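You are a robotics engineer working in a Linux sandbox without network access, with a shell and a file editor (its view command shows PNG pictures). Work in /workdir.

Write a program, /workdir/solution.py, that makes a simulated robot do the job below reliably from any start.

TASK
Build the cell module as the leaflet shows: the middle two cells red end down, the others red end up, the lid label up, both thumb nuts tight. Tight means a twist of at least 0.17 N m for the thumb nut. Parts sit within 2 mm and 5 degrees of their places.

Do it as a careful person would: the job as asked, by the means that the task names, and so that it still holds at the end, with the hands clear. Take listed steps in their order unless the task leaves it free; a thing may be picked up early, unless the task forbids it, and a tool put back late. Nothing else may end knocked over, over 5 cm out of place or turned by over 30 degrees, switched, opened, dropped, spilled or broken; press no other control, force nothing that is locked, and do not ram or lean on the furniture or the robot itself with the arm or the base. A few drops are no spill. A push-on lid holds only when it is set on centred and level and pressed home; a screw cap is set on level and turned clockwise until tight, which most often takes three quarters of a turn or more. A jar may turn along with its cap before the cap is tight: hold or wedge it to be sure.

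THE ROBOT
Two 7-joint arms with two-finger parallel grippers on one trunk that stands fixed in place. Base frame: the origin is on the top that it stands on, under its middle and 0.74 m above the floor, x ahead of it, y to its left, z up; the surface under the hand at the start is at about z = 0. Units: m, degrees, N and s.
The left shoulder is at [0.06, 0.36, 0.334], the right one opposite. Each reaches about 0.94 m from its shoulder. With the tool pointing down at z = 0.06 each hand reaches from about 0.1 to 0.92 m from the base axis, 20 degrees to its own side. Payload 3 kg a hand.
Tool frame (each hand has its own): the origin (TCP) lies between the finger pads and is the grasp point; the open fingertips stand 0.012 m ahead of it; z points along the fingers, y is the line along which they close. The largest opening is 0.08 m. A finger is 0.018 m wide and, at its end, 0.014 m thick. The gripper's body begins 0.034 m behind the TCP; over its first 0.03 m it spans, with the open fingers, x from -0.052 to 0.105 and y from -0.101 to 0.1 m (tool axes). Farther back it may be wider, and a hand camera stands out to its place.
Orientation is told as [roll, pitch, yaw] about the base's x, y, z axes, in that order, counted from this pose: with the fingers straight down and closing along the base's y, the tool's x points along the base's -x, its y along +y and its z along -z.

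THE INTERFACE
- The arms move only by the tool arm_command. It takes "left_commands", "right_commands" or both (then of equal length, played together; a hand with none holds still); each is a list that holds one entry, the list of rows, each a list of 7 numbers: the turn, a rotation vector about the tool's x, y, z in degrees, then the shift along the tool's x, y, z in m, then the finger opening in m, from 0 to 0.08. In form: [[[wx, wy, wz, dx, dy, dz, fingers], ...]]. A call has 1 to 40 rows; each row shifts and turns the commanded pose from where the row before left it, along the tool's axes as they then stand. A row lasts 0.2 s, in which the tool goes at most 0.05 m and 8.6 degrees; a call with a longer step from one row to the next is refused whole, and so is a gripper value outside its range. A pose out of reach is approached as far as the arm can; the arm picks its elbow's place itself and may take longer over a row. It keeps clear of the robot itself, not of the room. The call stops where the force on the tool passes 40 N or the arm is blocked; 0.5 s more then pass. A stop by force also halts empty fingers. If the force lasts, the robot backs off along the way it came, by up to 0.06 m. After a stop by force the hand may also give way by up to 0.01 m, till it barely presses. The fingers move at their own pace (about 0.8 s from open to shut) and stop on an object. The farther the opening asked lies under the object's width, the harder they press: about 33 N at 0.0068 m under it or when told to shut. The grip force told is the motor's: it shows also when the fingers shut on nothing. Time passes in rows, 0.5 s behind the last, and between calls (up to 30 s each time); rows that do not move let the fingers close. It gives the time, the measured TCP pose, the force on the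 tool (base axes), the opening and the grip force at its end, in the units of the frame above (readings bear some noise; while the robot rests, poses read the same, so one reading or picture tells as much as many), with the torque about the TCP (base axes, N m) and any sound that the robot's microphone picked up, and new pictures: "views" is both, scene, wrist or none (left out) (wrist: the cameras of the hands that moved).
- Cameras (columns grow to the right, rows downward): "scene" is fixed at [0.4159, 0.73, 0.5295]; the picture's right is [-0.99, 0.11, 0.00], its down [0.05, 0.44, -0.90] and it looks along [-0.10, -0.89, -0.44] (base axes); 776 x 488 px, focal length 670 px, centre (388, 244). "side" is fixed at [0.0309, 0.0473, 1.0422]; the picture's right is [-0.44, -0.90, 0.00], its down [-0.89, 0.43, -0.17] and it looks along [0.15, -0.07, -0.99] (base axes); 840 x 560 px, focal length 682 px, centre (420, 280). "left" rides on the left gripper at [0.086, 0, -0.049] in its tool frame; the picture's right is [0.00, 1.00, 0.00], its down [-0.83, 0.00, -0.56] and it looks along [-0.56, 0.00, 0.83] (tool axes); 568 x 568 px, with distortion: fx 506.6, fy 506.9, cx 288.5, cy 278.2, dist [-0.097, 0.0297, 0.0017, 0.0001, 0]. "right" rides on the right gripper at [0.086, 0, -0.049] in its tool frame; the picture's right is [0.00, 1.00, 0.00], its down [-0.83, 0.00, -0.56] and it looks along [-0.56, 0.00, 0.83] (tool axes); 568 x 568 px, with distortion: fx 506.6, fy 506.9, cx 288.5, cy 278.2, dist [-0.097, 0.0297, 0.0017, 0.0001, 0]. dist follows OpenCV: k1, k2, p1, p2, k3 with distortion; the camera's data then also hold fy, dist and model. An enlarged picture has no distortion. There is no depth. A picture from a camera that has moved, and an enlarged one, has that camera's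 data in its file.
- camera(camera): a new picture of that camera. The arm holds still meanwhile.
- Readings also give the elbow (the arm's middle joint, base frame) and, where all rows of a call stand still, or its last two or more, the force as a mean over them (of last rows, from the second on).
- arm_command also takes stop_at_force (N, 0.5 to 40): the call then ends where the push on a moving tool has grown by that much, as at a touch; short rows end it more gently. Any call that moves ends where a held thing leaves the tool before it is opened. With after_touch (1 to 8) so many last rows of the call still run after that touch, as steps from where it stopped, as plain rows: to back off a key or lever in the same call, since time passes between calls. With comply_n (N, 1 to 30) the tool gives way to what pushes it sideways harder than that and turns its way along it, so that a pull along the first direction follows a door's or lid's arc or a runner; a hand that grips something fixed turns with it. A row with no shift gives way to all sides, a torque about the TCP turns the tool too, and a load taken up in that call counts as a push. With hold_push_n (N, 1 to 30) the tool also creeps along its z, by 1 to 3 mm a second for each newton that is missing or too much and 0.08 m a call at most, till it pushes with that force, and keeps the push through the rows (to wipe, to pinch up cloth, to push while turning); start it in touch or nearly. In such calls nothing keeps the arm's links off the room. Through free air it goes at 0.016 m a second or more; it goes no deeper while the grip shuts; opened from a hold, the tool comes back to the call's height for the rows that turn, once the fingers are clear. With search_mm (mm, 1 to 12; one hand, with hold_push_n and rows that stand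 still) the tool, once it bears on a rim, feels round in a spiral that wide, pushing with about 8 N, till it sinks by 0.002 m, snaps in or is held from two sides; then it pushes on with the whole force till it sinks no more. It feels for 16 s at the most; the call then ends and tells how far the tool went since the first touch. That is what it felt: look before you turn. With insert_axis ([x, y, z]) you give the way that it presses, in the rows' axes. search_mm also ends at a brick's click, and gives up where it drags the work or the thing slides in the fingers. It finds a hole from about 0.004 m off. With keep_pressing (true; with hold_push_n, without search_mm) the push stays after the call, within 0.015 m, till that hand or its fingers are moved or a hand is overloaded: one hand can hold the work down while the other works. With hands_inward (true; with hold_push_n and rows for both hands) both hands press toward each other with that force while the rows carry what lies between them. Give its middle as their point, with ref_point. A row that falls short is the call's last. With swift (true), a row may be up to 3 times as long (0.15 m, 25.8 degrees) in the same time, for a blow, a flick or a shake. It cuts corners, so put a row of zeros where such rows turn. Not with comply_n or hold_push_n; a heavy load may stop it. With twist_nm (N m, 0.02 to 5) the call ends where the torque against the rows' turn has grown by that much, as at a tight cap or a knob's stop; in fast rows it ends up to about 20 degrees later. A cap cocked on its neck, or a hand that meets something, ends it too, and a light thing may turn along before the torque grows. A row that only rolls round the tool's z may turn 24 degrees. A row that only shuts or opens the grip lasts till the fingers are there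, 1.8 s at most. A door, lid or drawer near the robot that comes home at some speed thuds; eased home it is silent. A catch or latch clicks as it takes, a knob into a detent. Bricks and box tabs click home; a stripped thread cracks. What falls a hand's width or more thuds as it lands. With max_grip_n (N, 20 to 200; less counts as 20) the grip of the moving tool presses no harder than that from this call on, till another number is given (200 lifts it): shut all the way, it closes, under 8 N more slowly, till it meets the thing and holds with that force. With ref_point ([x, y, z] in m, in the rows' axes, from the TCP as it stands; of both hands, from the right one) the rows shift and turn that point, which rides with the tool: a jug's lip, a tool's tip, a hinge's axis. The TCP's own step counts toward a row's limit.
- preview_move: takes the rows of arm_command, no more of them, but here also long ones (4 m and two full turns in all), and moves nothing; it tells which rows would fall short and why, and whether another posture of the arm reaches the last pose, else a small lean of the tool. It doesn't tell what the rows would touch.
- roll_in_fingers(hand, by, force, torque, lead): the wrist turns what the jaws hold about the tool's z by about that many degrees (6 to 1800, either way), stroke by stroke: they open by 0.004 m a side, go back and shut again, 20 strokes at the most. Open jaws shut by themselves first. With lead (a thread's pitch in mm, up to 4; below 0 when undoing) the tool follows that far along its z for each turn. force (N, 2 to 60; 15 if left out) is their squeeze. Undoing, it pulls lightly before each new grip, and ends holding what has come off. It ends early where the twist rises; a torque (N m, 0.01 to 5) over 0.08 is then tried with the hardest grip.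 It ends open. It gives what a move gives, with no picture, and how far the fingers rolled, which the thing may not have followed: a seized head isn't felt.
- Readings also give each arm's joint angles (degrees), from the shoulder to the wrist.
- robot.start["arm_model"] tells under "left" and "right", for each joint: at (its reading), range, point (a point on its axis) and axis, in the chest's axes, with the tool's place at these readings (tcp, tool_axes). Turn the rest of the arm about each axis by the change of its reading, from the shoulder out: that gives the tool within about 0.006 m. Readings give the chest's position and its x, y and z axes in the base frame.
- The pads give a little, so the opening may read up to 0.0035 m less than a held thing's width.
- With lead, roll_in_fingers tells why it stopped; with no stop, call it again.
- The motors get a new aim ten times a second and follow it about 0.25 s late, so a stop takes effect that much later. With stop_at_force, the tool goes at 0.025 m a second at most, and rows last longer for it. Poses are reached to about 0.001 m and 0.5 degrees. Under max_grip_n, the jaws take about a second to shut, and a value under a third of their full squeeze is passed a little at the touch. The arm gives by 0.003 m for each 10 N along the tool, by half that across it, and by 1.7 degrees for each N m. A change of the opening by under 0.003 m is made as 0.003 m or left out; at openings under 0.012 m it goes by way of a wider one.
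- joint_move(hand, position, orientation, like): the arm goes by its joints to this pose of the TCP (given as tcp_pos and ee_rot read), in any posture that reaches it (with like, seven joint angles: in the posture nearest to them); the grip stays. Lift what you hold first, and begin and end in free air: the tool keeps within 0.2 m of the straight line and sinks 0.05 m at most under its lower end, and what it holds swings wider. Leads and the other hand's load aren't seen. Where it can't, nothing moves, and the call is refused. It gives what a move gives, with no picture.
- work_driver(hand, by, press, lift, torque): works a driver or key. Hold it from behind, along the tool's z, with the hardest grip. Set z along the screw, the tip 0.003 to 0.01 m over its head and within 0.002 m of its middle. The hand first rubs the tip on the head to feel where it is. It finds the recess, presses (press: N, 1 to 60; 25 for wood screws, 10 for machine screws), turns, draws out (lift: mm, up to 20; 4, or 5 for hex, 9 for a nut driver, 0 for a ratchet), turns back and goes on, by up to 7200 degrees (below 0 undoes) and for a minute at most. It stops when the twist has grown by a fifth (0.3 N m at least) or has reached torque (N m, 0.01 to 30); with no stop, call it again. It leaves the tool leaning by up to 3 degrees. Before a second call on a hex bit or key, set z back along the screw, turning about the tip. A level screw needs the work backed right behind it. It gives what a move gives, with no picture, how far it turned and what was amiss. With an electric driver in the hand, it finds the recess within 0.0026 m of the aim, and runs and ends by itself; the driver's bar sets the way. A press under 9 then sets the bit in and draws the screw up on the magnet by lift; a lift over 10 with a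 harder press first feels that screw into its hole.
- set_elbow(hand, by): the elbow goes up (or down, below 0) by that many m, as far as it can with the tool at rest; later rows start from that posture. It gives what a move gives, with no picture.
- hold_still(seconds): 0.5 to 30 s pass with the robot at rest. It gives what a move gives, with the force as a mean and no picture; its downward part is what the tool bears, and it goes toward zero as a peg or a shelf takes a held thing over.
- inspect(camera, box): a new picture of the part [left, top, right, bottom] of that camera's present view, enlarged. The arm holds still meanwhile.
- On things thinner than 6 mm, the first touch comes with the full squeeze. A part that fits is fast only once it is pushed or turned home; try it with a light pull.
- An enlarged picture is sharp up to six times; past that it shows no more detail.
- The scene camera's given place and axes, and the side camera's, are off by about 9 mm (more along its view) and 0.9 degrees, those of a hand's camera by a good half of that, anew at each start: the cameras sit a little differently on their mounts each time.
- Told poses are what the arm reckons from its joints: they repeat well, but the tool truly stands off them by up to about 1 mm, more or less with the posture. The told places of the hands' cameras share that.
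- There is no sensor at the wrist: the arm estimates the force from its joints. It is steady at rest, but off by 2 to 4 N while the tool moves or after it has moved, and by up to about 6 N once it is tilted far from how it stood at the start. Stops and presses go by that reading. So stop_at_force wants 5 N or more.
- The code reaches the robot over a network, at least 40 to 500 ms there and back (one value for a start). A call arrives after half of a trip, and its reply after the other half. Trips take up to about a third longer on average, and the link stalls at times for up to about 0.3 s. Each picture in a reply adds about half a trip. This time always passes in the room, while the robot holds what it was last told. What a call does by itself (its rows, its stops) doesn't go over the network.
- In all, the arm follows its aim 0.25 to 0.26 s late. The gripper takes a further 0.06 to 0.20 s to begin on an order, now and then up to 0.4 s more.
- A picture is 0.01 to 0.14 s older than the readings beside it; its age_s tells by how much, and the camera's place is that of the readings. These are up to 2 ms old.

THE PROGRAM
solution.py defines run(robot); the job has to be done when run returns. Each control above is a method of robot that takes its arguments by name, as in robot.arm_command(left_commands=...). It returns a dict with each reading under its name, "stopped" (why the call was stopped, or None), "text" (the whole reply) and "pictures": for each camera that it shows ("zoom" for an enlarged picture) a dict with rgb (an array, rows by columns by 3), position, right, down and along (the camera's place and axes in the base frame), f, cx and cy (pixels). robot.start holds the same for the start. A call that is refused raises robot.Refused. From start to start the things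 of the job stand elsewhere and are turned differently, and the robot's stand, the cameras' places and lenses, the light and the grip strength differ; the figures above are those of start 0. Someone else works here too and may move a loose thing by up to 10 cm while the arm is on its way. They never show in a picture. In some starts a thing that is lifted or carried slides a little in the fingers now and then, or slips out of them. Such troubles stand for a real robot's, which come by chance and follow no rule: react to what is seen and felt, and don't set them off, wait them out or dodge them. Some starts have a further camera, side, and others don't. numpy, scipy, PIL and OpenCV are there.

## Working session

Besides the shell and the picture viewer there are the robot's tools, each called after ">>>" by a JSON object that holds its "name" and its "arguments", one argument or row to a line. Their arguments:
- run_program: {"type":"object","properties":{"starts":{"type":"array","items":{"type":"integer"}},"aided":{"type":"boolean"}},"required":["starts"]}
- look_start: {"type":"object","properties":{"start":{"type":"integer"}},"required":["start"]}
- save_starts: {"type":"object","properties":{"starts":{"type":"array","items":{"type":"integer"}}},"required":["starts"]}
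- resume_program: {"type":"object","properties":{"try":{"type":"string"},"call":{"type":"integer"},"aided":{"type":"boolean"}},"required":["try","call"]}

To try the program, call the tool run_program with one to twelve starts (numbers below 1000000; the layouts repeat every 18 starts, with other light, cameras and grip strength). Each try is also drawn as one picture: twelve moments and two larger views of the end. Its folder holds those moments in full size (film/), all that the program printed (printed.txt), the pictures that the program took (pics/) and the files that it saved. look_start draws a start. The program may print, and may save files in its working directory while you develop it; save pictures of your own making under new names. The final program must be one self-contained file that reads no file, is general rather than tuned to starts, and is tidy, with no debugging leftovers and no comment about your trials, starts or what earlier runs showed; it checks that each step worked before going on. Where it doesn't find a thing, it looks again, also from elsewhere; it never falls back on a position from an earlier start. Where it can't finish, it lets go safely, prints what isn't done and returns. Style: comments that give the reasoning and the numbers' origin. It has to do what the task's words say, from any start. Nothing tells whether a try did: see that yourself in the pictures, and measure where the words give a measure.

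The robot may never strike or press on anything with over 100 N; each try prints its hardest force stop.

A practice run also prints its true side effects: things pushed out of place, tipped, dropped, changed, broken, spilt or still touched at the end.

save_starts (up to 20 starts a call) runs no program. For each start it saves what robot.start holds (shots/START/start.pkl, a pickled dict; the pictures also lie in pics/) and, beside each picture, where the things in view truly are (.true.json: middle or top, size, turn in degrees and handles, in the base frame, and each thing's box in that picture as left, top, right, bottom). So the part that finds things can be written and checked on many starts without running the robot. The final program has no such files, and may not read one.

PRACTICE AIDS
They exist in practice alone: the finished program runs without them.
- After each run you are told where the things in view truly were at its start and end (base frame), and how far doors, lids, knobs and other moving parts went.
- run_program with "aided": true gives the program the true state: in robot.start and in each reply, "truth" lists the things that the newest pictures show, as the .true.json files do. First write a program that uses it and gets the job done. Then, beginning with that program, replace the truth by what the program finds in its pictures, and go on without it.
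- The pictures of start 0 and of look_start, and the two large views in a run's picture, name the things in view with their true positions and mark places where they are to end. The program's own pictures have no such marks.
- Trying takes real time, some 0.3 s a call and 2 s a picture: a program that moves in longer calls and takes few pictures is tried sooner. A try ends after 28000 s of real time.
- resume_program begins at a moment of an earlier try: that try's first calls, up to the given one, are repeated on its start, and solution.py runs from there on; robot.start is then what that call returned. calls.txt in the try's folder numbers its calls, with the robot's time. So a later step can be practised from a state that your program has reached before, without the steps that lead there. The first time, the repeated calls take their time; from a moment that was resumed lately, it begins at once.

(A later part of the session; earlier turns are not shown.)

```bash
cd /workdir && ls && wc -l src/*.py && cat src/p0*.py src/p1*.py
```

```text
__pycache__
bak
dev
pics
runs
shots
solution.py
src
start0
tools_layout.py
v
   78 src/p0_head.py
  306 src/p1_arm.py
  218 src/p2_parts.py
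  223 src/p3_vision.py
  215 src/p4_scene.py
  104 src/p5_rig.py
  242 src/p6_plan.py
  543 src/p7_job.py
 1929 total
"""Builds the cell module: six cells, the contact plate, the lid and two thumb nuts.

The hand cameras find the parts by colour and fit edge models of them; each camera's mount is
calibrated on the way. A sphere model of the arms picks grasps and paths that keep off the room.
Lengths are in m and angles in radians, unless a name or a comment says otherwise.
"""
import contextlib
import copy
import itertools
from dataclasses import dataclass, replace
from functools import cached_property

import cv2
import numpy as np
from scipy.ndimage import distance_transform_edt, map_coordinates
from scipy.spatial.distance import cdist
from scipy.spatial.transform import Rotation

HANDS = ("left", "right")
UP = np.array([0.0, 0.0, 1.0])
DEG = np.pi / 180


# ---------------------------------------------------------------- poses (4 x 4 matrices)

def turn(axis, angle):
    """Rotation matrices about the x, y or z axis (0, 1, 2), for one angle or an array of them."""
    angle = np.asarray(angle, float)
    out = np.zeros(angle.shape + (3, 3))
    i, j = (axis + 1) % 3, (axis + 2) % 3
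    out[..., axis, axis] = 1
    out[..., i, i] = out[..., j, j] = np.cos(angle)
    out[..., j, i] = np.sin(angle)
    out[..., i, j] = -np.sin(angle)
    return out


def pose(place=(0, 0, 0), axes=np.eye(3)):
    place, axes = np.asarray(place, float), np.asarray(axes, float)
    out = np.zeros(np.broadcast_shapes(place.shape[:-1], axes.shape[:-2]) + (4, 4))
    out[..., :3, :3], out[..., :3, 3], out[..., 3, 3] = axes, place, 1
    return out


def nudge(six):
    """The pose of a shift (first three numbers) and a rotation vector (last three)."""
    return pose(six[:3], Rotation.from_rotvec(six[3:]).as_matrix())


def apply(frame, points):
    return points @ np.swapaxes(frame[..., :3, :3], -1, -2) + frame[..., None, :3, 3]


def raised(frame, by):
    return pose(UP * by) @ frame


def unit(v):
    return v / np.maximum(np.linalg.norm(v, axis=-1, keepdims=True), 1e-12)


def apart(a, b):
    """Distance and angle between two poses."""
    return (np.linalg.norm(a[:3, 3] - b[:3, 3]),
            Rotation.from_matrix(a[:3, :3].T @ b[:3, :3]).magnitude())


def heading(frame):
    return np.arctan2(frame[1, 0], frame[0, 0])


inv = np.linalg.inv
FINGERS_DOWN = np.diag([-1.0, 1.0, -1.0])


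def tool_pose(place, yaw, lean=0.0):
    """Fingers down, closing level. A lean above 0 lifts the camera's side of the hand."""
    return pose(place, turn(2, yaw) @ turn(1, lean) @ FINGERS_DOWN)


# ---------------------------------------------------------------- the arms' kinematics and shape

# Modified Denavit-Hartenberg rows (a, d, alpha) that reproduce robot.start["arm_model"].
LINKS = [(0, 0.333, 0), (0, 0, -90), (0, 0.316, 90), (0.0825, 0, 90), (-0.0825, 0.384, -90),
         (0, 0, 90), (0.088, 0, 90)]
LINK_STEPS = [pose((a, 0, 0), turn(0, alpha * DEG)) @ pose((0, 0, d)) for a, d, alpha in LINKS]
TOOL_STEP = pose((0, 0, 0.207), turn(2, 135 * DEG))
# The readings count some joints the other way round and two of them from another zero.
JOINT_SIGNS = {"left": np.array([-1, 1, -1, -1, -1, -1, -1]), "right": np.array([1, 1, 1, -1, 1, -1, 1])}
JOINT_ZEROS = np.array([0, 0, 0, 0, 0, 180, 45])


def beads(a, b, radius, count):
    """A row of spheres (x, y, z, radius) from a to b."""
    return [(*p, radius) for p in np.linspace(a, b, count)]


# Spheres round each link in its own frame, from the shoulder to the tool (which the seventh link
# rides with). The hand's follow the task's figures and the pictures of it.
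LINK_SPHERES = [np.array(s, float) for s in (
    [(0, 0, -0.19, 0.062), (0, 0, -0.13, 0.062), (0, -0.04, -0.07, 0.06), (0, -0.07, 0, 0.06)],
    [(0, 0, 0.07, 0.06), (0, 0, 0, 0.06), (0, -0.07, 0.035, 0.06), (0, -0.13, 0, 0.06), (0, -0.18, 0, 0.06)],
    [(0, 0, -0.09, 0.06), (0.035, 0.03, -0.045, 0.06), (0.0825, 0.055, 0, 0.06)],
    [(0, 0, 0, 0.06), (0, 0, 0.055, 0.06), (-0.045, 0.04, 0.03, 0.06), (-0.0825, 0.1, 0, 0.06)],
    [(0, 0, -0.22, 0.06), (0, 0.035, -0.18, 0.055), (0, 0.07, -0.13, 0.043), (0, 0.085, -0.07, 0.043),
     (0, 0.08, 0, 0.055), (0, 0.03, 0, 0.052)],
    [(0, 0, 0.005, 0.052), (0.045, 0.005, 0, 0.052), (0.088, 0.04, 0, 0.048), (0.088, -0.015, 0, 0.05)])]
HAND_SPHERES = np.array(
    [(0, 0, -0.135, 0.05), (-0.012, -0.07, -0.122, 0.028), (0.012, -0.07, -0.122, 0.028)]
    + beads((0, -0.084, -0.054), (0, 0.084, -0.054), 0.022, 9)
    + beads((0, -0.08, -0.08), (0, 0.08, -0.08), 0.027, 7)
    + beads((0, -0.075, -0.1), (0, 0.075, -0.1), 0.03, 5)
    + beads((-0.036, -0.025, -0.058), (-0.036, 0.025, -0.058), 0.02, 3)
    + beads((0.035, 0, -0.083), (0.07, 0, -0.064), 0.011, 3) + [(0.086, 0, -0.053, 0.022)])


def finger_spheres(opening):
    """Fingers 18 mm wide and 14 mm thick whose tips stand 12 mm ahead of the TCP."""
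    out = []
    for side in (-1, 1):
        y = side * (opening / 2 + 0.007)
        for x in (-0.003, 0.003):
            out += beads((x, y, 0.005), (x, y, -0.006), 0.007, 2)
        out += beads((0, y + side * 0.006, -0.016), (0, y + side * 0.009, -0.03), 0.011, 2)
    return np.array(out)


class Arm:
    """Joint angles are kept in the links' own counting, in radians, one posture to a row."""

    def __init__(self, hand, start):
        model = start["arm_model"][hand]
        self.signs = JOINT_SIGNS[hand]
        self.shoulder = np.add(start["chest position"], model["point"][0])
        self.foot = self.shoulder - UP * LINKS[0][1]
        # The left arm is the right one's mirror image; these axes are the links' sideways ones.
        self.mirror = np.ones((7, 3))
        if hand == "left":
            self.mirror[np.arange(7), [1, 2, 1, 2, 1, 2, 1]] = -1
        self.low, self.high = np.sort(self.joints(np.transpose(model["range"])), axis=0)

    def joints(self, reading):
        return (self.signs * np.asarray(reading) + JOINT_ZEROS) * DEG

    def reading(self, q):
        return (q / DEG - JOINT_ZEROS) * self.signs

    def frames(self, q):
        """The poses of the first six links and of the tool."""
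        out, frame = [], pose(self.foot)
        for step, angle in zip(LINK_STEPS, np.moveaxis(q, -1, 0)):
            frame = frame @ step @ pose(axes=turn(2, angle))
            out.append(frame)
        return out[:6] + [frame @ TOOL_STEP]

    def spheres(self, q, at_tool):
        """Centres for each posture, radii, and the link that each sphere belongs to."""
        shapes = [shape * (*mirror, 1) for shape, mirror in zip(LINK_SPHERES + [HAND_SPHERES], self.mirror)]
        shapes[6] = np.vstack([shapes[6], at_tool])
        centres = [apply(frame, shape[:, :3]) for frame, shape in zip(self.frames(q), shapes)]
        return (np.concatenate(centres, -2), np.concatenate([shape[:, 3] for shape in shapes]),
                np.repeat(np.arange(7), [len(shape) for shape in shapes]))

    def solve(self, tools, last):
        """All postures for tool poses and angles of the last joint: shape (..., 4, 7), NaN if none.

        With the last joint given, the wrist's centre is known. Its distance from the shoulder sets
        the elbow, the shoulder's direction sets joints 5 and 6, and what is left are Euler angles.
        """
        sixth = tools @ inv(TOOL_STEP) @ pose(axes=turn(2, -last)) @ inv(LINK_STEPS[6])
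        axes = sixth[..., :3, :3]
        seen = np.einsum("...ji,...j->...i", axes, self.shoulder - sixth[..., :3, 3])
        side, upper, fore = LINKS[3][0], LINKS[2][1], LINKS[4][1]
        a, b = np.hypot(side, upper), np.hypot(side, fore)
        out = []
        with np.errstate(invalid="ignore"):
            inner = np.arccos((a * a + b * b - (seen ** 2).sum(-1)) / (2 * a * b))
            q4 = inner + np.arctan2(upper, side) + np.arctan2(fore, side) - 2 * np.pi
            across = side - side * np.cos(q4) - upper * np.sin(q4)
            along = side * np.sin(q4) - upper * np.cos(q4) - fore
            bend = np.arcsin(seen[..., 2] / across)
        for q5 in (bend, np.pi - bend):
            q6 = np.arctan2(along, across * np.cos(q5)) - np.arctan2(seen[..., 1], seen[..., 0])
            third = axes
            for i, angle in ((5, q6), (4, q5), (3, q4)):
                third = third @ turn(2, -angle) @ LINK_STEPS[i][:3, :3].T
            for sign in (1, -1):
                out.append(np.stack([np.arctan2(sign * third[..., 1, 2], sign * third[..., 0, 2]),
                                     sign * np.arccos(np.clip(third[..., 2, 2], -1, 1)),
                                     np.arctan2(sign * third[..., 2, 1], -sign * third[..., 2, 0]),
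                                     q4, q5, q6, last + 0 * q4], -1))
        middle = (self.low + self.high) / 2
        return (np.stack(out, -2) - middle + np.pi) % (2 * np.pi) - np.pi + middle

    def slack(self, q):
        """The angle to the nearest joint limit."""
        return np.nan_to_num(np.minimum(q - self.low, self.high - q).min(-1), nan=-1)

    def follow(self, q, tool):
        """The postures that the least joint motion leads to from q, for a tool pose close by."""
        for _ in range(3):
            frames = np.stack(self.frames(q), 1)
            axes, now = frames[..., :3, 2], frames[:, -1]
            levers = now[:, None, :3, 3] - frames[..., :3, 3]
            slopes = np.concatenate([np.cross(axes, levers), axes], -1)
            twist = Rotation.from_matrix(tool[:3, :3] @ np.swapaxes(now[:, :3, :3], 1, 2)).as_rotvec()
            miss = np.hstack([tool[:3, 3] - now[:, :3, 3], twist])
            normal = np.swapaxes(slopes, 1, 2) @ slopes + 1e-5 * np.eye(6)
            q = q + (slopes @ np.linalg.solve(normal, miss[..., None]))[..., 0]
        return q


# ---------------------------------------------------------------- the room, and ways through it

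@dataclass
class Solid:
    """A box with rounded-on padding; with no size along some axes it is a rod or a ball."""
    frame: np.ndarray
    half: np.ndarray
    pad: float = 0.0

    def __post_init__(self):
        self.into = inv(self.frame)

    def distance(self, points):
        out = np.abs(points @ self.into[:3, :3].T + self.into[:3, 3]) - self.half
        return np.sqrt((np.maximum(out, 0) ** 2).sum(-1)) - self.pad


def box(low, high, pad=0.0, frame=np.eye(4)):
    return Solid(frame @ pose(np.add(low, high) / 2), np.subtract(high, low) / 2, pad)


def table(height=0.0):
    return box((-3, -3, -1), (3, 3, height))


def least_gap(solids, centres, radii):
    flat = centres.reshape(-1, 3)
    nearest = np.full(len(flat), 1.0)
    for solid in solids:
        nearest = np.minimum(nearest, solid.distance(flat))
    return (nearest.reshape(centres.shape[:-1]) - radii).min(-1)


# The trunk, measured in the pictures: its round foot, the bracket on it, the mast and the head.
TRUNK = [box((-0.02, -0.02, 0), (0.02, 0.02, 0.03), 0.025),
         box((-0.095, -0.03, 0.06), (0.075, 0.03, 0.095)),
         box((0, 0, 0), (0, 0, 0.8), 0.02, pose((0, 0, 0.09), turn(1, -12.3 * DEG))),
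         box((-0.22, -0.09, 0.84), (-0.07, 0.09, 1.0))]
CLUTTER = 0.115      # all loose things lie lower: the posts, the tallest, reach 0.1025
# Kept free round the links and round the hand's body; then toward the robot's body and its other arm,
# where the arm's own control would halt or refuse a move.
ARM_PAD, HAND_PAD, SELF_PAD, OTHER_PAD = 0.02, 0.003, 0.008, 0.017
JOINT_SLACK = 3 * DEG
DICE = np.random.default_rng(0)


class Planner:
    """Finds postures and joint paths for one arm while the other one stands still."""

    def __init__(self, arm, other, other_q, furniture):
        # Nothing is known of what is behind the robot, so the arms stay out of there.
        self.arm, self.furniture = arm, [*furniture, box((-3, -3, -1), (-0.3, 3, 3))]
        self.other = other.spheres(other_q, finger_spheres(0.08))[:2]
        self.body = TRUNK + [box((-0.04, 0, 0), (0, 0, 0.1), 0.098, pose(a.foot)) for a in (arm, other)]

    def room_gap(self, centres, radii, pads, solids):
        to_other = (cdist(centres.reshape(-1, 3), self.other[0]) - self.other[1]).min(1).reshape(centres.shape[:-1])
        to_robot = np.minimum((to_other - radii).min(-1) - OTHER_PAD, least_gap(self.body, centres, radii) - SELF_PAD)
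        return np.minimum(to_robot, least_gap(self.furniture + solids, centres, radii + pads))

    def hand_gap(self, tools, at_tool, solids):
        """Room left round the hand alone, which needs no posture to be known."""
        shape = np.vstack([HAND_SPHERES * (*self.arm.mirror[6], 1), at_tool])
        pads = HAND_PAD * (np.arange(len(shape)) < len(HAND_SPHERES))
        return self.room_gap(apply(tools, shape[:, :3]), shape[:, 3], pads, solids)

    def gap(self, q, at_tool, solids):
        """Room left round the links and the hand, for each posture; below 0 means too close."""
        centres, radii, link = self.arm.spheres(q, at_tool)
        pads = np.where(link < 6, ARM_PAD, HAND_PAD)
        pads[len(pads) - len(at_tool):] = 0
        moving = link >= 2
        # Links that are three joints apart can meet, and so can the hand and the forearm's thick end.
        thick = np.isin(np.arange(len(link)), np.flatnonzero(link == 4)[:3])
        i, j = np.nonzero((link[:, None] - link >= 3) | (link == 6)[:, None] & thick)
        to_self = np.linalg.norm(centres[:, i] - centres[:, j], axis=-1) - radii[i] - radii[j] - SELF_PAD
        return np.minimum(to_self.min(1), self.room_gap(centres[:, moving], radii[moving], pads[moving], solids))

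    def posture(self, tools, at_tool, solids, near):
        """Cost and posture at the first pose from which the tool can go on through the others.

        The first pose is where a journey ends, so it has to clear all clutter. None if there is none.
        """
        arm = self.arm
        q = arm.solve(tools[0], np.arange(arm.low[6], arm.high[6], 3 * DEG)).reshape(-1, 7)
        q = q[arm.slack(q) > JOINT_SLACK]
        if not len(q):
            return None
        chain = [q]
        for tool in tools[1:]:
            chain.append(arm.follow(chain[-1], tool))
        chain = np.stack(chain, 1)
        slack = arm.slack(chain).min(1)
        # The arm is at ease with the elbow over the line from shoulder to wrist, far from its limits.
        # A wrist that is turned over takes long, wide ways to get to.
        cost = (0.5 * np.abs(q[:, 2]) + 0.5 * np.abs(q[:, 4]) + 2 * (np.abs(q[:, 4]) > 120 * DEG)
                + 0.15 * np.abs(q - near).sum(1)
                + np.maximum(0, 1 - slack / (25 * DEG)) * 1.5 + np.abs(np.diff(chain, axis=1)).max((1, 2), initial=0))
        reached = np.abs(arm.frames(chain[:, -1])[-1] - tools[-1]).max((1, 2)) < 1e-3
        order = [i for i in np.argsort(cost) if slack[i] > JOINT_SLACK and reached[i]]
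        for batch in (order[:6], order[6::2]):
            if batch:
                gap = self.gap(chain[batch].reshape(-1, 7), at_tool, solids).reshape(len(batch), -1).min(1)
                aloft = self.gap(q[batch], at_tool, [table(CLUTTER)])
                total = np.where(np.minimum(gap, aloft) >= 0, cost[batch], np.inf)
                if np.isfinite(total.min()):
                    return total.min(), q[batch[total.argmin()]]
        return None

    def route(self, start, goal, at_tool, plain=True):
        """Postures from start to goal that are joined by free straight joint moves, or None.

        Wide berths and plain ways are tried first. Near its ends a path may be as tight as the ends are.
        """
        for berth in (0.025, 0.01, 0.0):
            solids = [table(CLUTTER - berth)]
            ends = np.array([start, goal])
            at_ends = self.gap(ends, at_tool, solids)

            def free_part(a, b):
                steps = np.linspace(a, b, int(np.abs(b - a).max() / (3 * DEG)) + 2)
                eased = (at_ends + 0.04 * np.abs(steps[:, None] - ends).max(2)).min(1)
                blocked = np.flatnonzero(self.gap(steps, at_tool, solids) < np.minimum(berth, eased) - 0.004)
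                return (b, True) if not len(blocked) else (steps[max(0, blocked[0] - 3)], False)

            for path in self.arches(start, goal) if plain else []:
                if all(free_part(a, b)[1] for a, b in zip(path, path[1:])):
                    return path
            path = self.explore(start, goal, free_part)
            if path:
                return path
        return None

    def arches(self, start, goal):
        """The plain ways: straight on, or over a raised midpoint."""
        yield [start, goal]
        middle = (start + goal)[None] / 2
        for _ in range(4):
            middle = self.arm.follow(middle, raised(self.arm.frames(middle[0])[-1], 0.04))
            if self.arm.slack(middle[0]) > JOINT_SLACK:
                yield [start, middle[0], goal]

    def explore(self, start, goal, free_part):
        """Two random trees grow toward each other; the path found is then pulled taut."""

        def grow(tree, toward):
            branch = min(tree, key=lambda b: np.abs(b[-1] - toward).sum())
            end, arrived = free_part(branch[-1], toward)
            tree.append(branch + [end])
            return tree[-1], arrived

        trees, found = ([[start]], [[goal]]), []
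        for i in range(250):
            sample = np.clip(start + DICE.random() * (goal - start) + DICE.normal(0, 0.2 + i / 200, 7),
                             self.arm.low + JOINT_SLACK, self.arm.high - JOINT_SLACK)
            one = grow(trees[i % 2], sample)[0]
            two, arrived = grow(trees[1 - i % 2], one[-1])
            if arrived:
                found = one + two[-2::-1] if i % 2 == 0 else two + one[-2::-1]
                break
        path = found[:1]
        while len(found) > 1:
            ahead = next(k for k in range(len(found) - 1, 0, -1) if k == 1 or free_part(found[0], found[k])[1])
            found = found[ahead:]
            path.append(found[0])
        for share, k in itertools.product((0.5, 0.5, 0.25, 0.25, 0.12), range(1, len(path) - 1)):
            for joints in (slice(0, 2), slice(2, 4), slice(4, 7)):
                nearer = path[k].copy()
                nearer[joints] += share * ((path[k - 1] + path[k + 1]) / 2 - path[k])[joints]
                if free_part(path[k - 1], nearer)[1] and free_part(nearer, path[k + 1])[1]:
                    path[k] = nearer
        return path
```

```bash
cd /workdir && cat src/p2*.py src/p3*.py
```

```text
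# ---------------------------------------------------------------- the parts' shapes

WOOD, GREEN, RED, ORANGE, BRASS, GREY, ANY = range(7)      # grey takes in black, white and steel
MM = 0.001
FLIP = turn(0, np.pi)


class Kind:
    """A part's shape in its own frame. The builders take mm, as measured in calibrated close-ups.

    width: what the fingers close on.
    bodies: boxes and upright cylinders, as centre, half sizes, whether round, and colour.
    edges: points on its edges, as place, tangent, outward way, and how squarely that must face the eye.
    rods: upright cylinders whose outlines make further edges, as x, y, radius, low and high.
    """

    def __init__(self, name, colour=ANY, width=0.0, is_round=False):
        self.name, self.colour, self.width, self.is_round = name, colour, width * MM, is_round
        self.bodies, self.edges, self.rods = np.zeros((0, 8)), np.zeros((0, 11)), []
        self.held = self

    def in_fingers(self):
        """A copy to draw the edges on that count while it is held. A round outline mirrors what is near,
        and so misleads as to the distance."""
        self.held = copy.copy(self)
        self.held.edges, self.held.rods = np.zeros((0, 11)), []
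        return self.held

    def add(self, bodies):
        self.bodies = np.vstack([self.bodies, bodies])
        centres, halves = self.bodies[:, :3], self.bodies[:, 3:6]
        self.corners = np.array(list(itertools.product(*zip((centres - halves).min(0), (centres + halves).max(0)))))
        self.radius = np.linalg.norm(self.corners, axis=1).max()

    def body(self, x, y, length, width, low, high, colour, is_round=False):
        sizes = np.array([x, y, (low + high) / 2, length / 2, width / 2, (high - low) / 2]) * MM
        self.add([[*sizes, is_round, colour]])

    def barrel(self, x, y, radius, low, high, colour):
        self.body(x, y, 2 * radius, 2 * radius, low, high, colour, True)

    def line(self, a, b):
        a, b = np.array([a, b], float) * MM
        count = int(np.linalg.norm(b - a) / 0.005) + 2
        points = np.linspace(a, b, 2 * count + 1)[1::2]
        self.edges = np.vstack([self.edges, np.c_[points, np.tile([*unit(b - a), 0, 0, 0, -1, 1], (count, 1))]])

    def rectangle(self, x, length, width, *heights):
        corners = np.array([(1, 1), (-1, 1), (-1, -1), (1, -1)]) * (length / 2, width / 2) + (x, 0)
        for a, b in zip(corners, np.roll(corners, 1, 0)):
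            for z in heights:
                self.line((*a, z), (*b, z))
            if np.ptp(heights) > 20:
                self.line((*a, min(heights)), (*a, max(heights)))

    def ring(self, x, y, radius, z, facing=(-1, 1)):
        count = 12 if radius < 6 else 24
        axes = turn(2, np.arange(count) * 2 * np.pi / count)
        points = ((x, y, z) + radius * axes[..., 0]) * MM
        self.edges = np.vstack([self.edges, np.c_[points, axes[..., 1], axes[..., 0], np.tile(facing, (count, 1))]])

    def rod(self, x, y, radius, low, high):
        self.rods.append(np.array([x, y, radius, low, high]) * MM)

    def carrying(self, other, seat):
        """This shape with another one on it. A slab hides most of it, and so lends it edges and colour."""
        both = copy.copy(self)
        both.held = both
        both.add(np.c_[apply(seat, other.bodies[:, :3]), other.bodies[:, 3:]])
        if not other.is_round:
            both.edges = np.vstack([self.edges, np.c_[apply(seat, other.edges[:, :3]), other.edges[:, 3:]]])
            both.colour = other.colour
        return both


POST_X = (-49, 49)
POCKETS = [(x, y) for x in (0, -25, 25) for y in (-12.5, 12.5)]      # the middle two come first
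HOLES = [(x, y) for x in (-50, 0, 50) for y in (-25, 25)]            # of the block that cells come in


def make_case():
    kind = Kind("case", GREY, 10.8)      # it is carried by the sleeve of a post
    kind.body(0, 0, 116, 54, 0, 43.5, GREY)
    kind.rectangle(0, 116, 54, 0, 43.5)
    for x, y in POCKETS:
        # Of a pocket's bevelled mouth, the outer edge shows on the near side and the inner on the far.
        kind.ring(x, y, 11.55, 43.5, (0.3, 1))
        kind.ring(x, y, 10.7, 42.5, (-1, -0.2))
    for x in POST_X:
        kind.barrel(x, 0, 5.4, 43.5, 73.5, GREY)
        kind.barrel(x, 0, 3, 73.5, 102.5, GREY)
        kind.rod(x, 0, 5.4, 46, 72)
        kind.rod(x, 0, 3, 79, 100)
        kind.ring(x, 0, 2, 102.5)
    return kind


def make_slab(name, colour, height, marks):
    kind = Kind(name, colour, 54)
    kind.body(0, 0, 116, 54, 0, height, colour)
    kind.rectangle(0, 116, 54, 0, height)
    for x in POST_X:
        kind.ring(x, 0, 3.5, height)
    for x, length, width in marks:
        kind.body(x, 0, length, width, height - 1, height + 0.1, GREY)
        kind.rectangle(x, length, width, height)
    return kind


def make_cell():
    """Its origin is its middle and z points to the red end."""
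    kind = Kind("cell", GREEN, 21, True)
    kind.barrel(0, 0, 10.5, -33.8, 27, GREEN)
    kind.barrel(0, 0, 10.5, 27, 33.8, RED)
    kind.barrel(0, 0, 4, 33, 35, ANY)
    kind.barrel(0, 0, 8.5, -35, -33, GREY)
    kind.rod(0, 0, 10.5, -31, 31)
    kind.ring(0, 0, 4, 35)
    kind.ring(0, 0, 8.5, -35)
    kind.ring(0, 0, 10.5, 27, (0.2, 1))
    for z in (-33.5, 33.5):
        kind.ring(0, 0, 10.5, z, (-1, 0))
    held = kind.in_fingers()
    for radius, z in ((10.5, -33.6), (10.5, 27), (10.5, 33.5), (8.5, -35), (4, 35)):
        held.ring(0, 0, radius, z, (0.2 if radius > 10 else -1, 1))
    return kind


def make_nut():
    kind = Kind("nut", BRASS, 24.4, True)
    kind.barrel(0, 0, 12.2, 2.7, 13, BRASS)
    kind.barrel(0, 0, 3.8, 0, 13.1, ANY)
    kind.ring(0, 0, 3.8, 13)
    kind.ring(0, 0, 12.2, 12.3)
    kind.ring(0, 0, 11.7, 2.9, (0.2, 1))
    held = kind.in_fingers()
    held.ring(0, 0, 3.8, 13)
    held.ring(0, 0, 11.6, 13)
    held.ring(0, 0, 11.6, 3.1, (0.2, 1))
    return kind


def make_block():
    kind = Kind("block", WOOD)
    kind.body(0, 0, 150, 96, 0, 24, WOOD)
    kind.rectangle(0, 150, 96, 0, 24)
    for x, y in HOLES:
        kind.ring(x, y, 12.5, 24)
    return kind


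def make_fingers(opening):
    kind = Kind("fingers")
    for side in (-1, 1):
        kind.body(0, side * (opening / MM / 2 + 15), 20, 30, -34, 12.5, ANY)
    return kind


CASE, CELL, NUT, BLOCK = make_case(), make_cell(), make_nut(), make_block()
PLATE = make_slab("plate", ORANGE, 8, [(x, 16, 44) for x in (-25, 0, 25)])
LID = make_slab("lid", GREY, 12, [(0, 66, 40)])
SLABS = (PLATE, LID)


@dataclass(eq=False)
class Thing:
    kind: Kind
    frame: np.ndarray
    error: float = 1.0       # how far off its place may be
    trust: float = 0.0       # grows with each picture that bears it out

    @property
    def place(self):
        return self.frame[:3, 3]

    def at(self, frame):
        return Thing(self.kind, frame)

    def distance(self, points):
        """From points to its surface, less a margin for how well its place is known."""
        out = np.linalg.norm(points - self.place, axis=1) - self.kind.radius
        near, bodies = out < 0.09, self.kind.bodies[:, None]
        own = np.abs((points[near] - self.place) @ self.frame[:3, :3] - bodies[..., :3])
        own[..., :2] = np.where(bodies[..., 6:7] > 0, np.hypot(own[..., :1], own[..., 1:2]) * (1, 0), own[..., :2])
        out[near] = np.linalg.norm(np.maximum(own - bodies[..., 3:6], 0), axis=2).min(0)
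        return out - min(self.error, 0.008) / 2

    def cast(self, eye, rays, grow=0.0):
        """How far each ray goes till it meets this thing (inf if it never does), and the colour there."""
        bodies, axes = self.kind.bodies, self.frame[:3, :3]
        start = (eye - self.place) @ axes - bodies[:, None, :3]
        ways, half = rays @ axes + 1e-9, bodies[:, None, 3:6] + grow
        a, b = (-half - start) / ways, (half - start) / ways
        near, far = np.minimum(a, b).max(-1), np.maximum(a, b).min(-1)
        level = (ways[:, :2] ** 2).sum(-1)
        middle = -(start[..., :2] * ways[:, :2]).sum(-1) / level
        span = np.sqrt(np.maximum(0, middle ** 2 - ((start[..., :2] ** 2).sum(-1) - half[..., 0] ** 2) / level))
        span = np.where(bodies[:, 6:7] > 0, span, np.inf)
        near, far = np.maximum(near, middle - span), np.minimum(far, middle + span)
        near[(near >= far) | (far < 0)] = np.inf
        return near.min(0), bodies[near.argmin(0), 7].astype(int)

    def outline(self, eye):
        """Points on the edges that face the eye, and their tangents, in the thing's own frame."""
        eye, edges = (eye - self.place) @ self.frame[:3, :3], self.kind.edges
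        facing = (unit(eye - edges[:, :3]) * edges[:, 6:9]).sum(1)
        out = [edges[(facing >= edges[:, 9]) & (facing <= edges[:, 10]), :6]]
        for x, y, radius, low, high in self.kind.rods:
            way = eye[:2] - (x, y)
            if np.hypot(*way) > 2.5 * radius:
                for side in (-1, 1):
                    angle = np.arctan2(way[1], way[0]) + side * np.arccos(radius / np.hypot(*way))
                    foot = (x + radius * np.cos(angle), y + radius * np.sin(angle))
                    out.append([(*foot, z, *UP) for z in np.arange(low, high + 1e-6, 0.003)])
        out = np.vstack(out)
        return out[:, :3], out[:, 3:]


# ---------------------------------------------------------------- pictures

# Where a hand's camera should sit in the tool frame; the true mount is fitted as a correction to it.
MOUNT = pose((0.086, 0, -0.0488), Rotation.from_euler("xyz", [-34.2, 0, 90], degrees=True).as_matrix())
MOUNT_SPREAD = np.array([0.005] * 3 + [0.7 * DEG] * 3)


class Lens:
    """What is learnt about one hand's camera: its mount and the colour that it gives the table."""

    def __init__(self, picture):
        self.fix, self.wood = np.zeros(6), None
        self.matrix = np.array([[picture["f"], 0, picture["cx"]], [0, picture["fy"], picture["cy"]], [0, 0, 1]])
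        self.dist = np.array(picture["dist"], float)
        self.size = np.array(picture["rgb"].shape[1::-1])

    def balance(self, views):
        """Takes the table's colour from views that show mostly table: the commonest warm tone."""
        tones = np.log(np.vstack([view.smooth[::6, ::6].reshape(-1, 3) for view in views]) + 4)
        tones = tones[(tones[:, 0] - tones[:, 2] > 0.25) & (tones[:, 1] > 4)]
        for _ in range(3):
            self.wood = np.median(tones, 0)
            tones = tones[np.ptp(tones - self.wood, axis=1) < 0.12]


class View:
    def __init__(self, picture, tool, opening, lens):
        self.lens, self.rgb = lens, picture["rgb"]
        # The picture's axes are told more finely than the tool's.
        axes = Rotation.from_matrix(np.stack([picture[k] for k in ("right", "down", "along")], 1)).as_matrix()
        self.tool = pose(tool[:3, 3], axes @ MOUNT[:3, :3].T)
        self.fingers = Thing(make_fingers(opening), self.tool)
        self.smooth = cv2.GaussianBlur(self.rgb.astype(np.float32), (0, 0), 0.8)
        self.aim()

    @cached_property
    def colours(self):
        """Each pixel's colour class. Hues are log ratios against the table's, so light and cast drop out.

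        The borders run midway between the clouds that the parts' pixels make in that plane, where
        plain grey lies at (-0.18, 0.28) and the table, lit or in shadow, at (0, 0).
        """
        tones = np.log(self.smooth + 4) - self.lens.wood
        red, blue, light = tones[..., 0] - tones[..., 1], tones[..., 2] - tones[..., 1], tones[..., :2].mean(2)
        aside, cool = red + 0.65 * blue, blue - red
        rules = {ANY: self.smooth[..., :2].min(2) > 245,      # glare on metal
                 RED: aside > 0.35,
                 GREEN: (aside < -0.22) & (red < -0.28),
                 ORANGE: (red > 0.18 - 0.18 * blue) & (blue < -0.1),
                 BRASS: (blue < -0.3 - 1.5 * red) & (blue < -0.1),
                 GREY: (cool > 0.16) | (cool > -0.15) & (light < -1.25)}
        # In the darkest places the hue is mere grain.
        return np.where(light < -2.1, GREY, np.select(list(rules.values()), list(rules), WOOD)).astype(np.uint8)

    def aim(self):
        self.camera = self.tool @ MOUNT @ nudge(self.lens.fix)
        self.eye = self.camera[:3, 3]

    def project(self, points, camera=None):
        camera = self.camera if camera is None else camera
        seen = (points - camera[:3, 3]) @ camera[:3, :3]
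        x, y = np.moveaxis(np.clip(seen[..., :2] / np.maximum(seen[..., 2:], 1e-3), -1, 1), -1, 0)
        k1, k2, p1, p2, k3 = self.lens.dist
        r = x * x + y * y
        gain = 1 + r * (k1 + r * (k2 + r * k3))
        bent = np.stack([x * gain + 2 * p1 * x * y + p2 * (r + 2 * x * x),
                         y * gain + p1 * (r + 2 * y * y) + 2 * p2 * x * y], -1)
        return bent * np.diag(self.lens.matrix)[:2] + self.lens.matrix[:2, 2]

    def shows(self, pixels, border=0):
        return ((pixels >= border) & (pixels <= self.lens.size - 1 - border)).all(-1)

    def rays(self, pixels):
        flat = cv2.undistortPoints(np.reshape(pixels, (-1, 1, 2)).astype(float), self.lens.matrix, self.lens.dist)
        return unit(np.c_[flat[:, 0], np.ones(len(flat))]) @ self.camera[:3, :3].T

    def scale(self, point):
        """Pixels to the metre at a point."""
        return self.lens.matrix[0, 0] / max(0.02, (point - self.eye) @ self.camera[:3, 2])

    def ground(self, pixels, height):
        """Where the rays through these pixels come down to a height."""
        rays = self.rays(pixels)
        return self.eye + rays * ((height - self.eye[2]) / np.minimum(rays[..., 2:], -0.05))

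    def depth(self, rays, things, grow=0.0):
        """How far each ray goes till it meets a finger or one of the things."""
        out = np.full(len(rays), np.inf)
        for thing in [self.fingers, *things]:
            way, reach = thing.place - self.eye, thing.kind.radius + grow
            near = way @ way - (rays @ way) ** 2 < reach ** 2
            if near.any():
                out[near] = np.minimum(out[near], thing.cast(self.eye, rays[near], grow)[0])
        return out

    def find_edges(self, thing, others, reach):
        """Looks within reach pixels across each visible edge of a thing for the sharpest change of colour.

        Gives the edge points in the thing's frame, their normals in the picture, the pixels found,
        and how many points were looked for.
        """
        own, tangents = thing.outline(self.eye)
        points = apply(thing.frame, own)
        pixels, ways = self.project(points), points - self.eye
        along = unit(self.project(apply(thing.frame, own + 1e-4 * tangents)) - pixels)
        # A bevel's inner edge lies up to 2.5 mm deep in its body, which has no bevels.
        front = np.minimum(thing.cast(self.eye, unit(ways))[0] + 0.0025, self.depth(unit(ways), others, 0.001) + 0.001)
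        keep = self.shows(pixels, reach + 3) & (front > np.linalg.norm(ways, axis=1))
        own, pixels, along = own[keep], pixels[keep], along[keep]
        normals = along[:, ::-1] * (1, -1)
        # Two edges that run side by side within 3 pixels blur into one.
        gaps = pixels[:, None] - pixels
        twins = ((np.abs(along @ along.T) > 0.95) & (np.abs((gaps * normals).sum(-1)) < 3)
                 & (np.abs((gaps * along).sum(-1)) < 8) & (np.abs(own[:, None, 2] - own[:, 2]) > 0.004)
                 & (np.abs(tangents[keep, 2]) < 0.5)).any(1)
        own, pixels, along, normals = own[~twins], pixels[~twins], along[~twins], normals[~twins]
        if not len(own):
            return own, normals, pixels, 0
        steps = np.arange(-reach - 1, reach + 1.01, 0.5)
        profile = 0
        for aside in (-1.5, 0, 1.5):
            at = ((pixels + aside * along)[:, None] + steps[:, None] * normals[:, None]).astype(np.float32)
            profile = profile + cv2.remap(self.smooth, at[..., 0], at[..., 1], cv2.INTER_LINEAR) / 3
        # The grain grows with the root of the brightness, so slopes are measured against that.
        slope = np.linalg.norm(profile[:, 2:] - profile[:, :-2], axis=2) / np.sqrt(profile[:, 1:-1].mean(2) + 10)
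        best = (slope[:, 1:-1] * np.exp(-0.5 * (steps[2:-2] / reach) ** 2)).argmax(1)
        a, b, c = (slope[np.arange(len(best)), best + k] for k in range(3))
        found = (b >= a) & (b >= c) & (b > 0.5)
        offset = steps[best + 2] + 0.25 * (a - c) / np.minimum(a - 2 * b + c, -1e-6)
        return own[found], normals[found], (pixels + offset[:, None] * normals)[found], len(own)

    def match(self, thing, others, reach=0.0):
        """Slides a thing level by up to reach, to where the colours in and round its outline agree best."""
        corners = self.project(apply(thing.frame, thing.kind.corners))
        step = max(1, int(np.sqrt(np.ptp(corners, axis=0).prod()) / 26))
        low, high = corners.min(0).astype(int) - 2 * step, corners.max(0).astype(int) + 3 * step
        grid = np.stack(np.meshgrid(*map(np.arange, low, high, (step, step))), -1)
        pixels = grid.reshape(-1, 2)
        rays = self.rays(pixels)
        depth, colour = thing.cast(self.eye, rays)
        inside = np.isfinite(depth)
        around = cv2.dilate(inside.reshape(grid.shape[:2]).astype(np.uint8), np.ones((5, 5))).ravel() > 0
        if is_upright_cell(thing):      # its foot may be hidden in the block
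            inside &= self.eye[2] + np.where(inside, depth, 0) * rays[:, 2] > 0.026
        alike = [other for other in others if other.kind.colour == thing.kind.colour]
        free = (self.shows(pixels) & np.isinf(self.depth(rays, alike, 0.002))
                & ~(self.depth(rays, [other for other in others if other not in alike]) < depth))
        seen, around = inside & free, around & np.isinf(depth) & self.shows(pixels)
        around &= np.isinf(self.depth(rays, [other for other in others if other.kind is not BLOCK], 0.002))
        if seen.sum() < 15:
            return Match(thing, 0, 0, 0)
        span = np.unique(np.round(np.linspace(-1, 1, 15) * reach * self.scale(thing.place)).astype(int))
        shifts = np.stack(np.meshgrid(span, span), -1).reshape(-1, 1, 2)

        def colours_at(chosen):
            u, v = np.clip(pixels[chosen] + shifts, 0, self.lens.size - 1).T
            return self.colours[v, u]

        # Small patches, such as a cell's end, count for more than their area.
        patches = [seen & (colour == c) for c in range(ANY)]
        shares = [np.isin(colours_at(patch), (c, ANY) if c in (BRASS, GREY) else c).sum(0) / max(1, patch.sum())
                  for c, patch in enumerate(patches)]
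        agree = np.average(shares, 0, [np.sqrt(patch.sum()) + 1e-9 for patch in patches])
        outside = colours_at(around)
        score = agree * (1 - (outside == thing.kind.colour).sum(0) / max(20, around.sum()))
        best = (score - 1e-4 * np.abs(shifts).sum((1, 2))).argmax()
        middle = apply(thing.frame, thing.kind.corners).mean(0)
        before, after = self.ground(self.project(middle) + np.array([(0, 0), shifts[best, 0]]), middle[2])
        return Match(thing.at(pose(after - before) @ thing.frame), score[best], seen.sum() / inside.sum(),
                     (outside[:, best] == WOOD).sum() / max(1, around.sum()))


@dataclass
class Match:
    thing: Thing
    score: float             # how well the colours agree, 0 to 1
    seen: float              # the share of the thing that is in sight
    on_table: float          # the share of its surroundings that looks like table
    support: float = 0.0     # the share of its edges that were found


def is_upright_cell(thing):
    return thing.kind is CELL and abs(thing.frame[2, 2]) > 0.9


def refine(views, thing, others, spread, reaches=(5, 3, 2), about=None, sightings=None):
    """Fits a thing's pose to its edges. Gives the thing so placed and the share of its edges that fit.

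    spread tells how far it is likely to be off, as shifts along the axes of the frame about, and turns
    round them. Given where it seems to be in each view (sightings), the camera's mount is fitted too.
    """
    lens, calibrate = views[0].lens, sightings is not None
    spread = np.r_[spread, MOUNT_SPREAD if calibrate else []]
    x = np.r_[np.zeros(6), lens.fix if calibrate else []]
    about = pose(thing.place) if about is None else about

    def placed(x):
        return about @ nudge(x[:6]) @ inv(about) @ thing.frame

    def misses(x):
        frame, mount = placed(x), MOUNT @ nudge(x[6:] if calibrate else lens.fix)
        return np.concatenate([((view.project(apply(frame, own), view.tool @ mount) - pixels) * normals).sum(1)
                               for view, (own, normals, pixels, _) in zip(views, edges)])

    for reach in reaches:
        guesses, sightings = sightings or [thing.at(placed(x))] * len(views), None
        edges = [view.find_edges(guess, others, reach) for view, guess in zip(views, guesses)]
        miss = misses(x)
        slopes = np.stack([(misses(x + step) - miss) / 1e-6 for step in 1e-6 * np.eye(len(x))], 1)
        change = np.zeros(len(x))
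        for scale in (np.inf, reach / 2, reach / 3, reach / 4, reach / 4):
            weights = 1 / (1 + ((miss + slopes @ change) / scale) ** 2)
            normal = slopes.T * weights @ slopes + np.diag(spread ** -2.0)
            change = -np.linalg.solve(normal, slopes.T @ (weights * miss) + x / spread ** 2)
        x = x + change
        if calibrate:
            lens.fix = x[6:]
            for view in views:
                view.aim()
    support = (np.abs(misses(x)) < 1).sum() / max(10, sum(count for *_, count in edges))
    return thing.at(placed(x)), support
```

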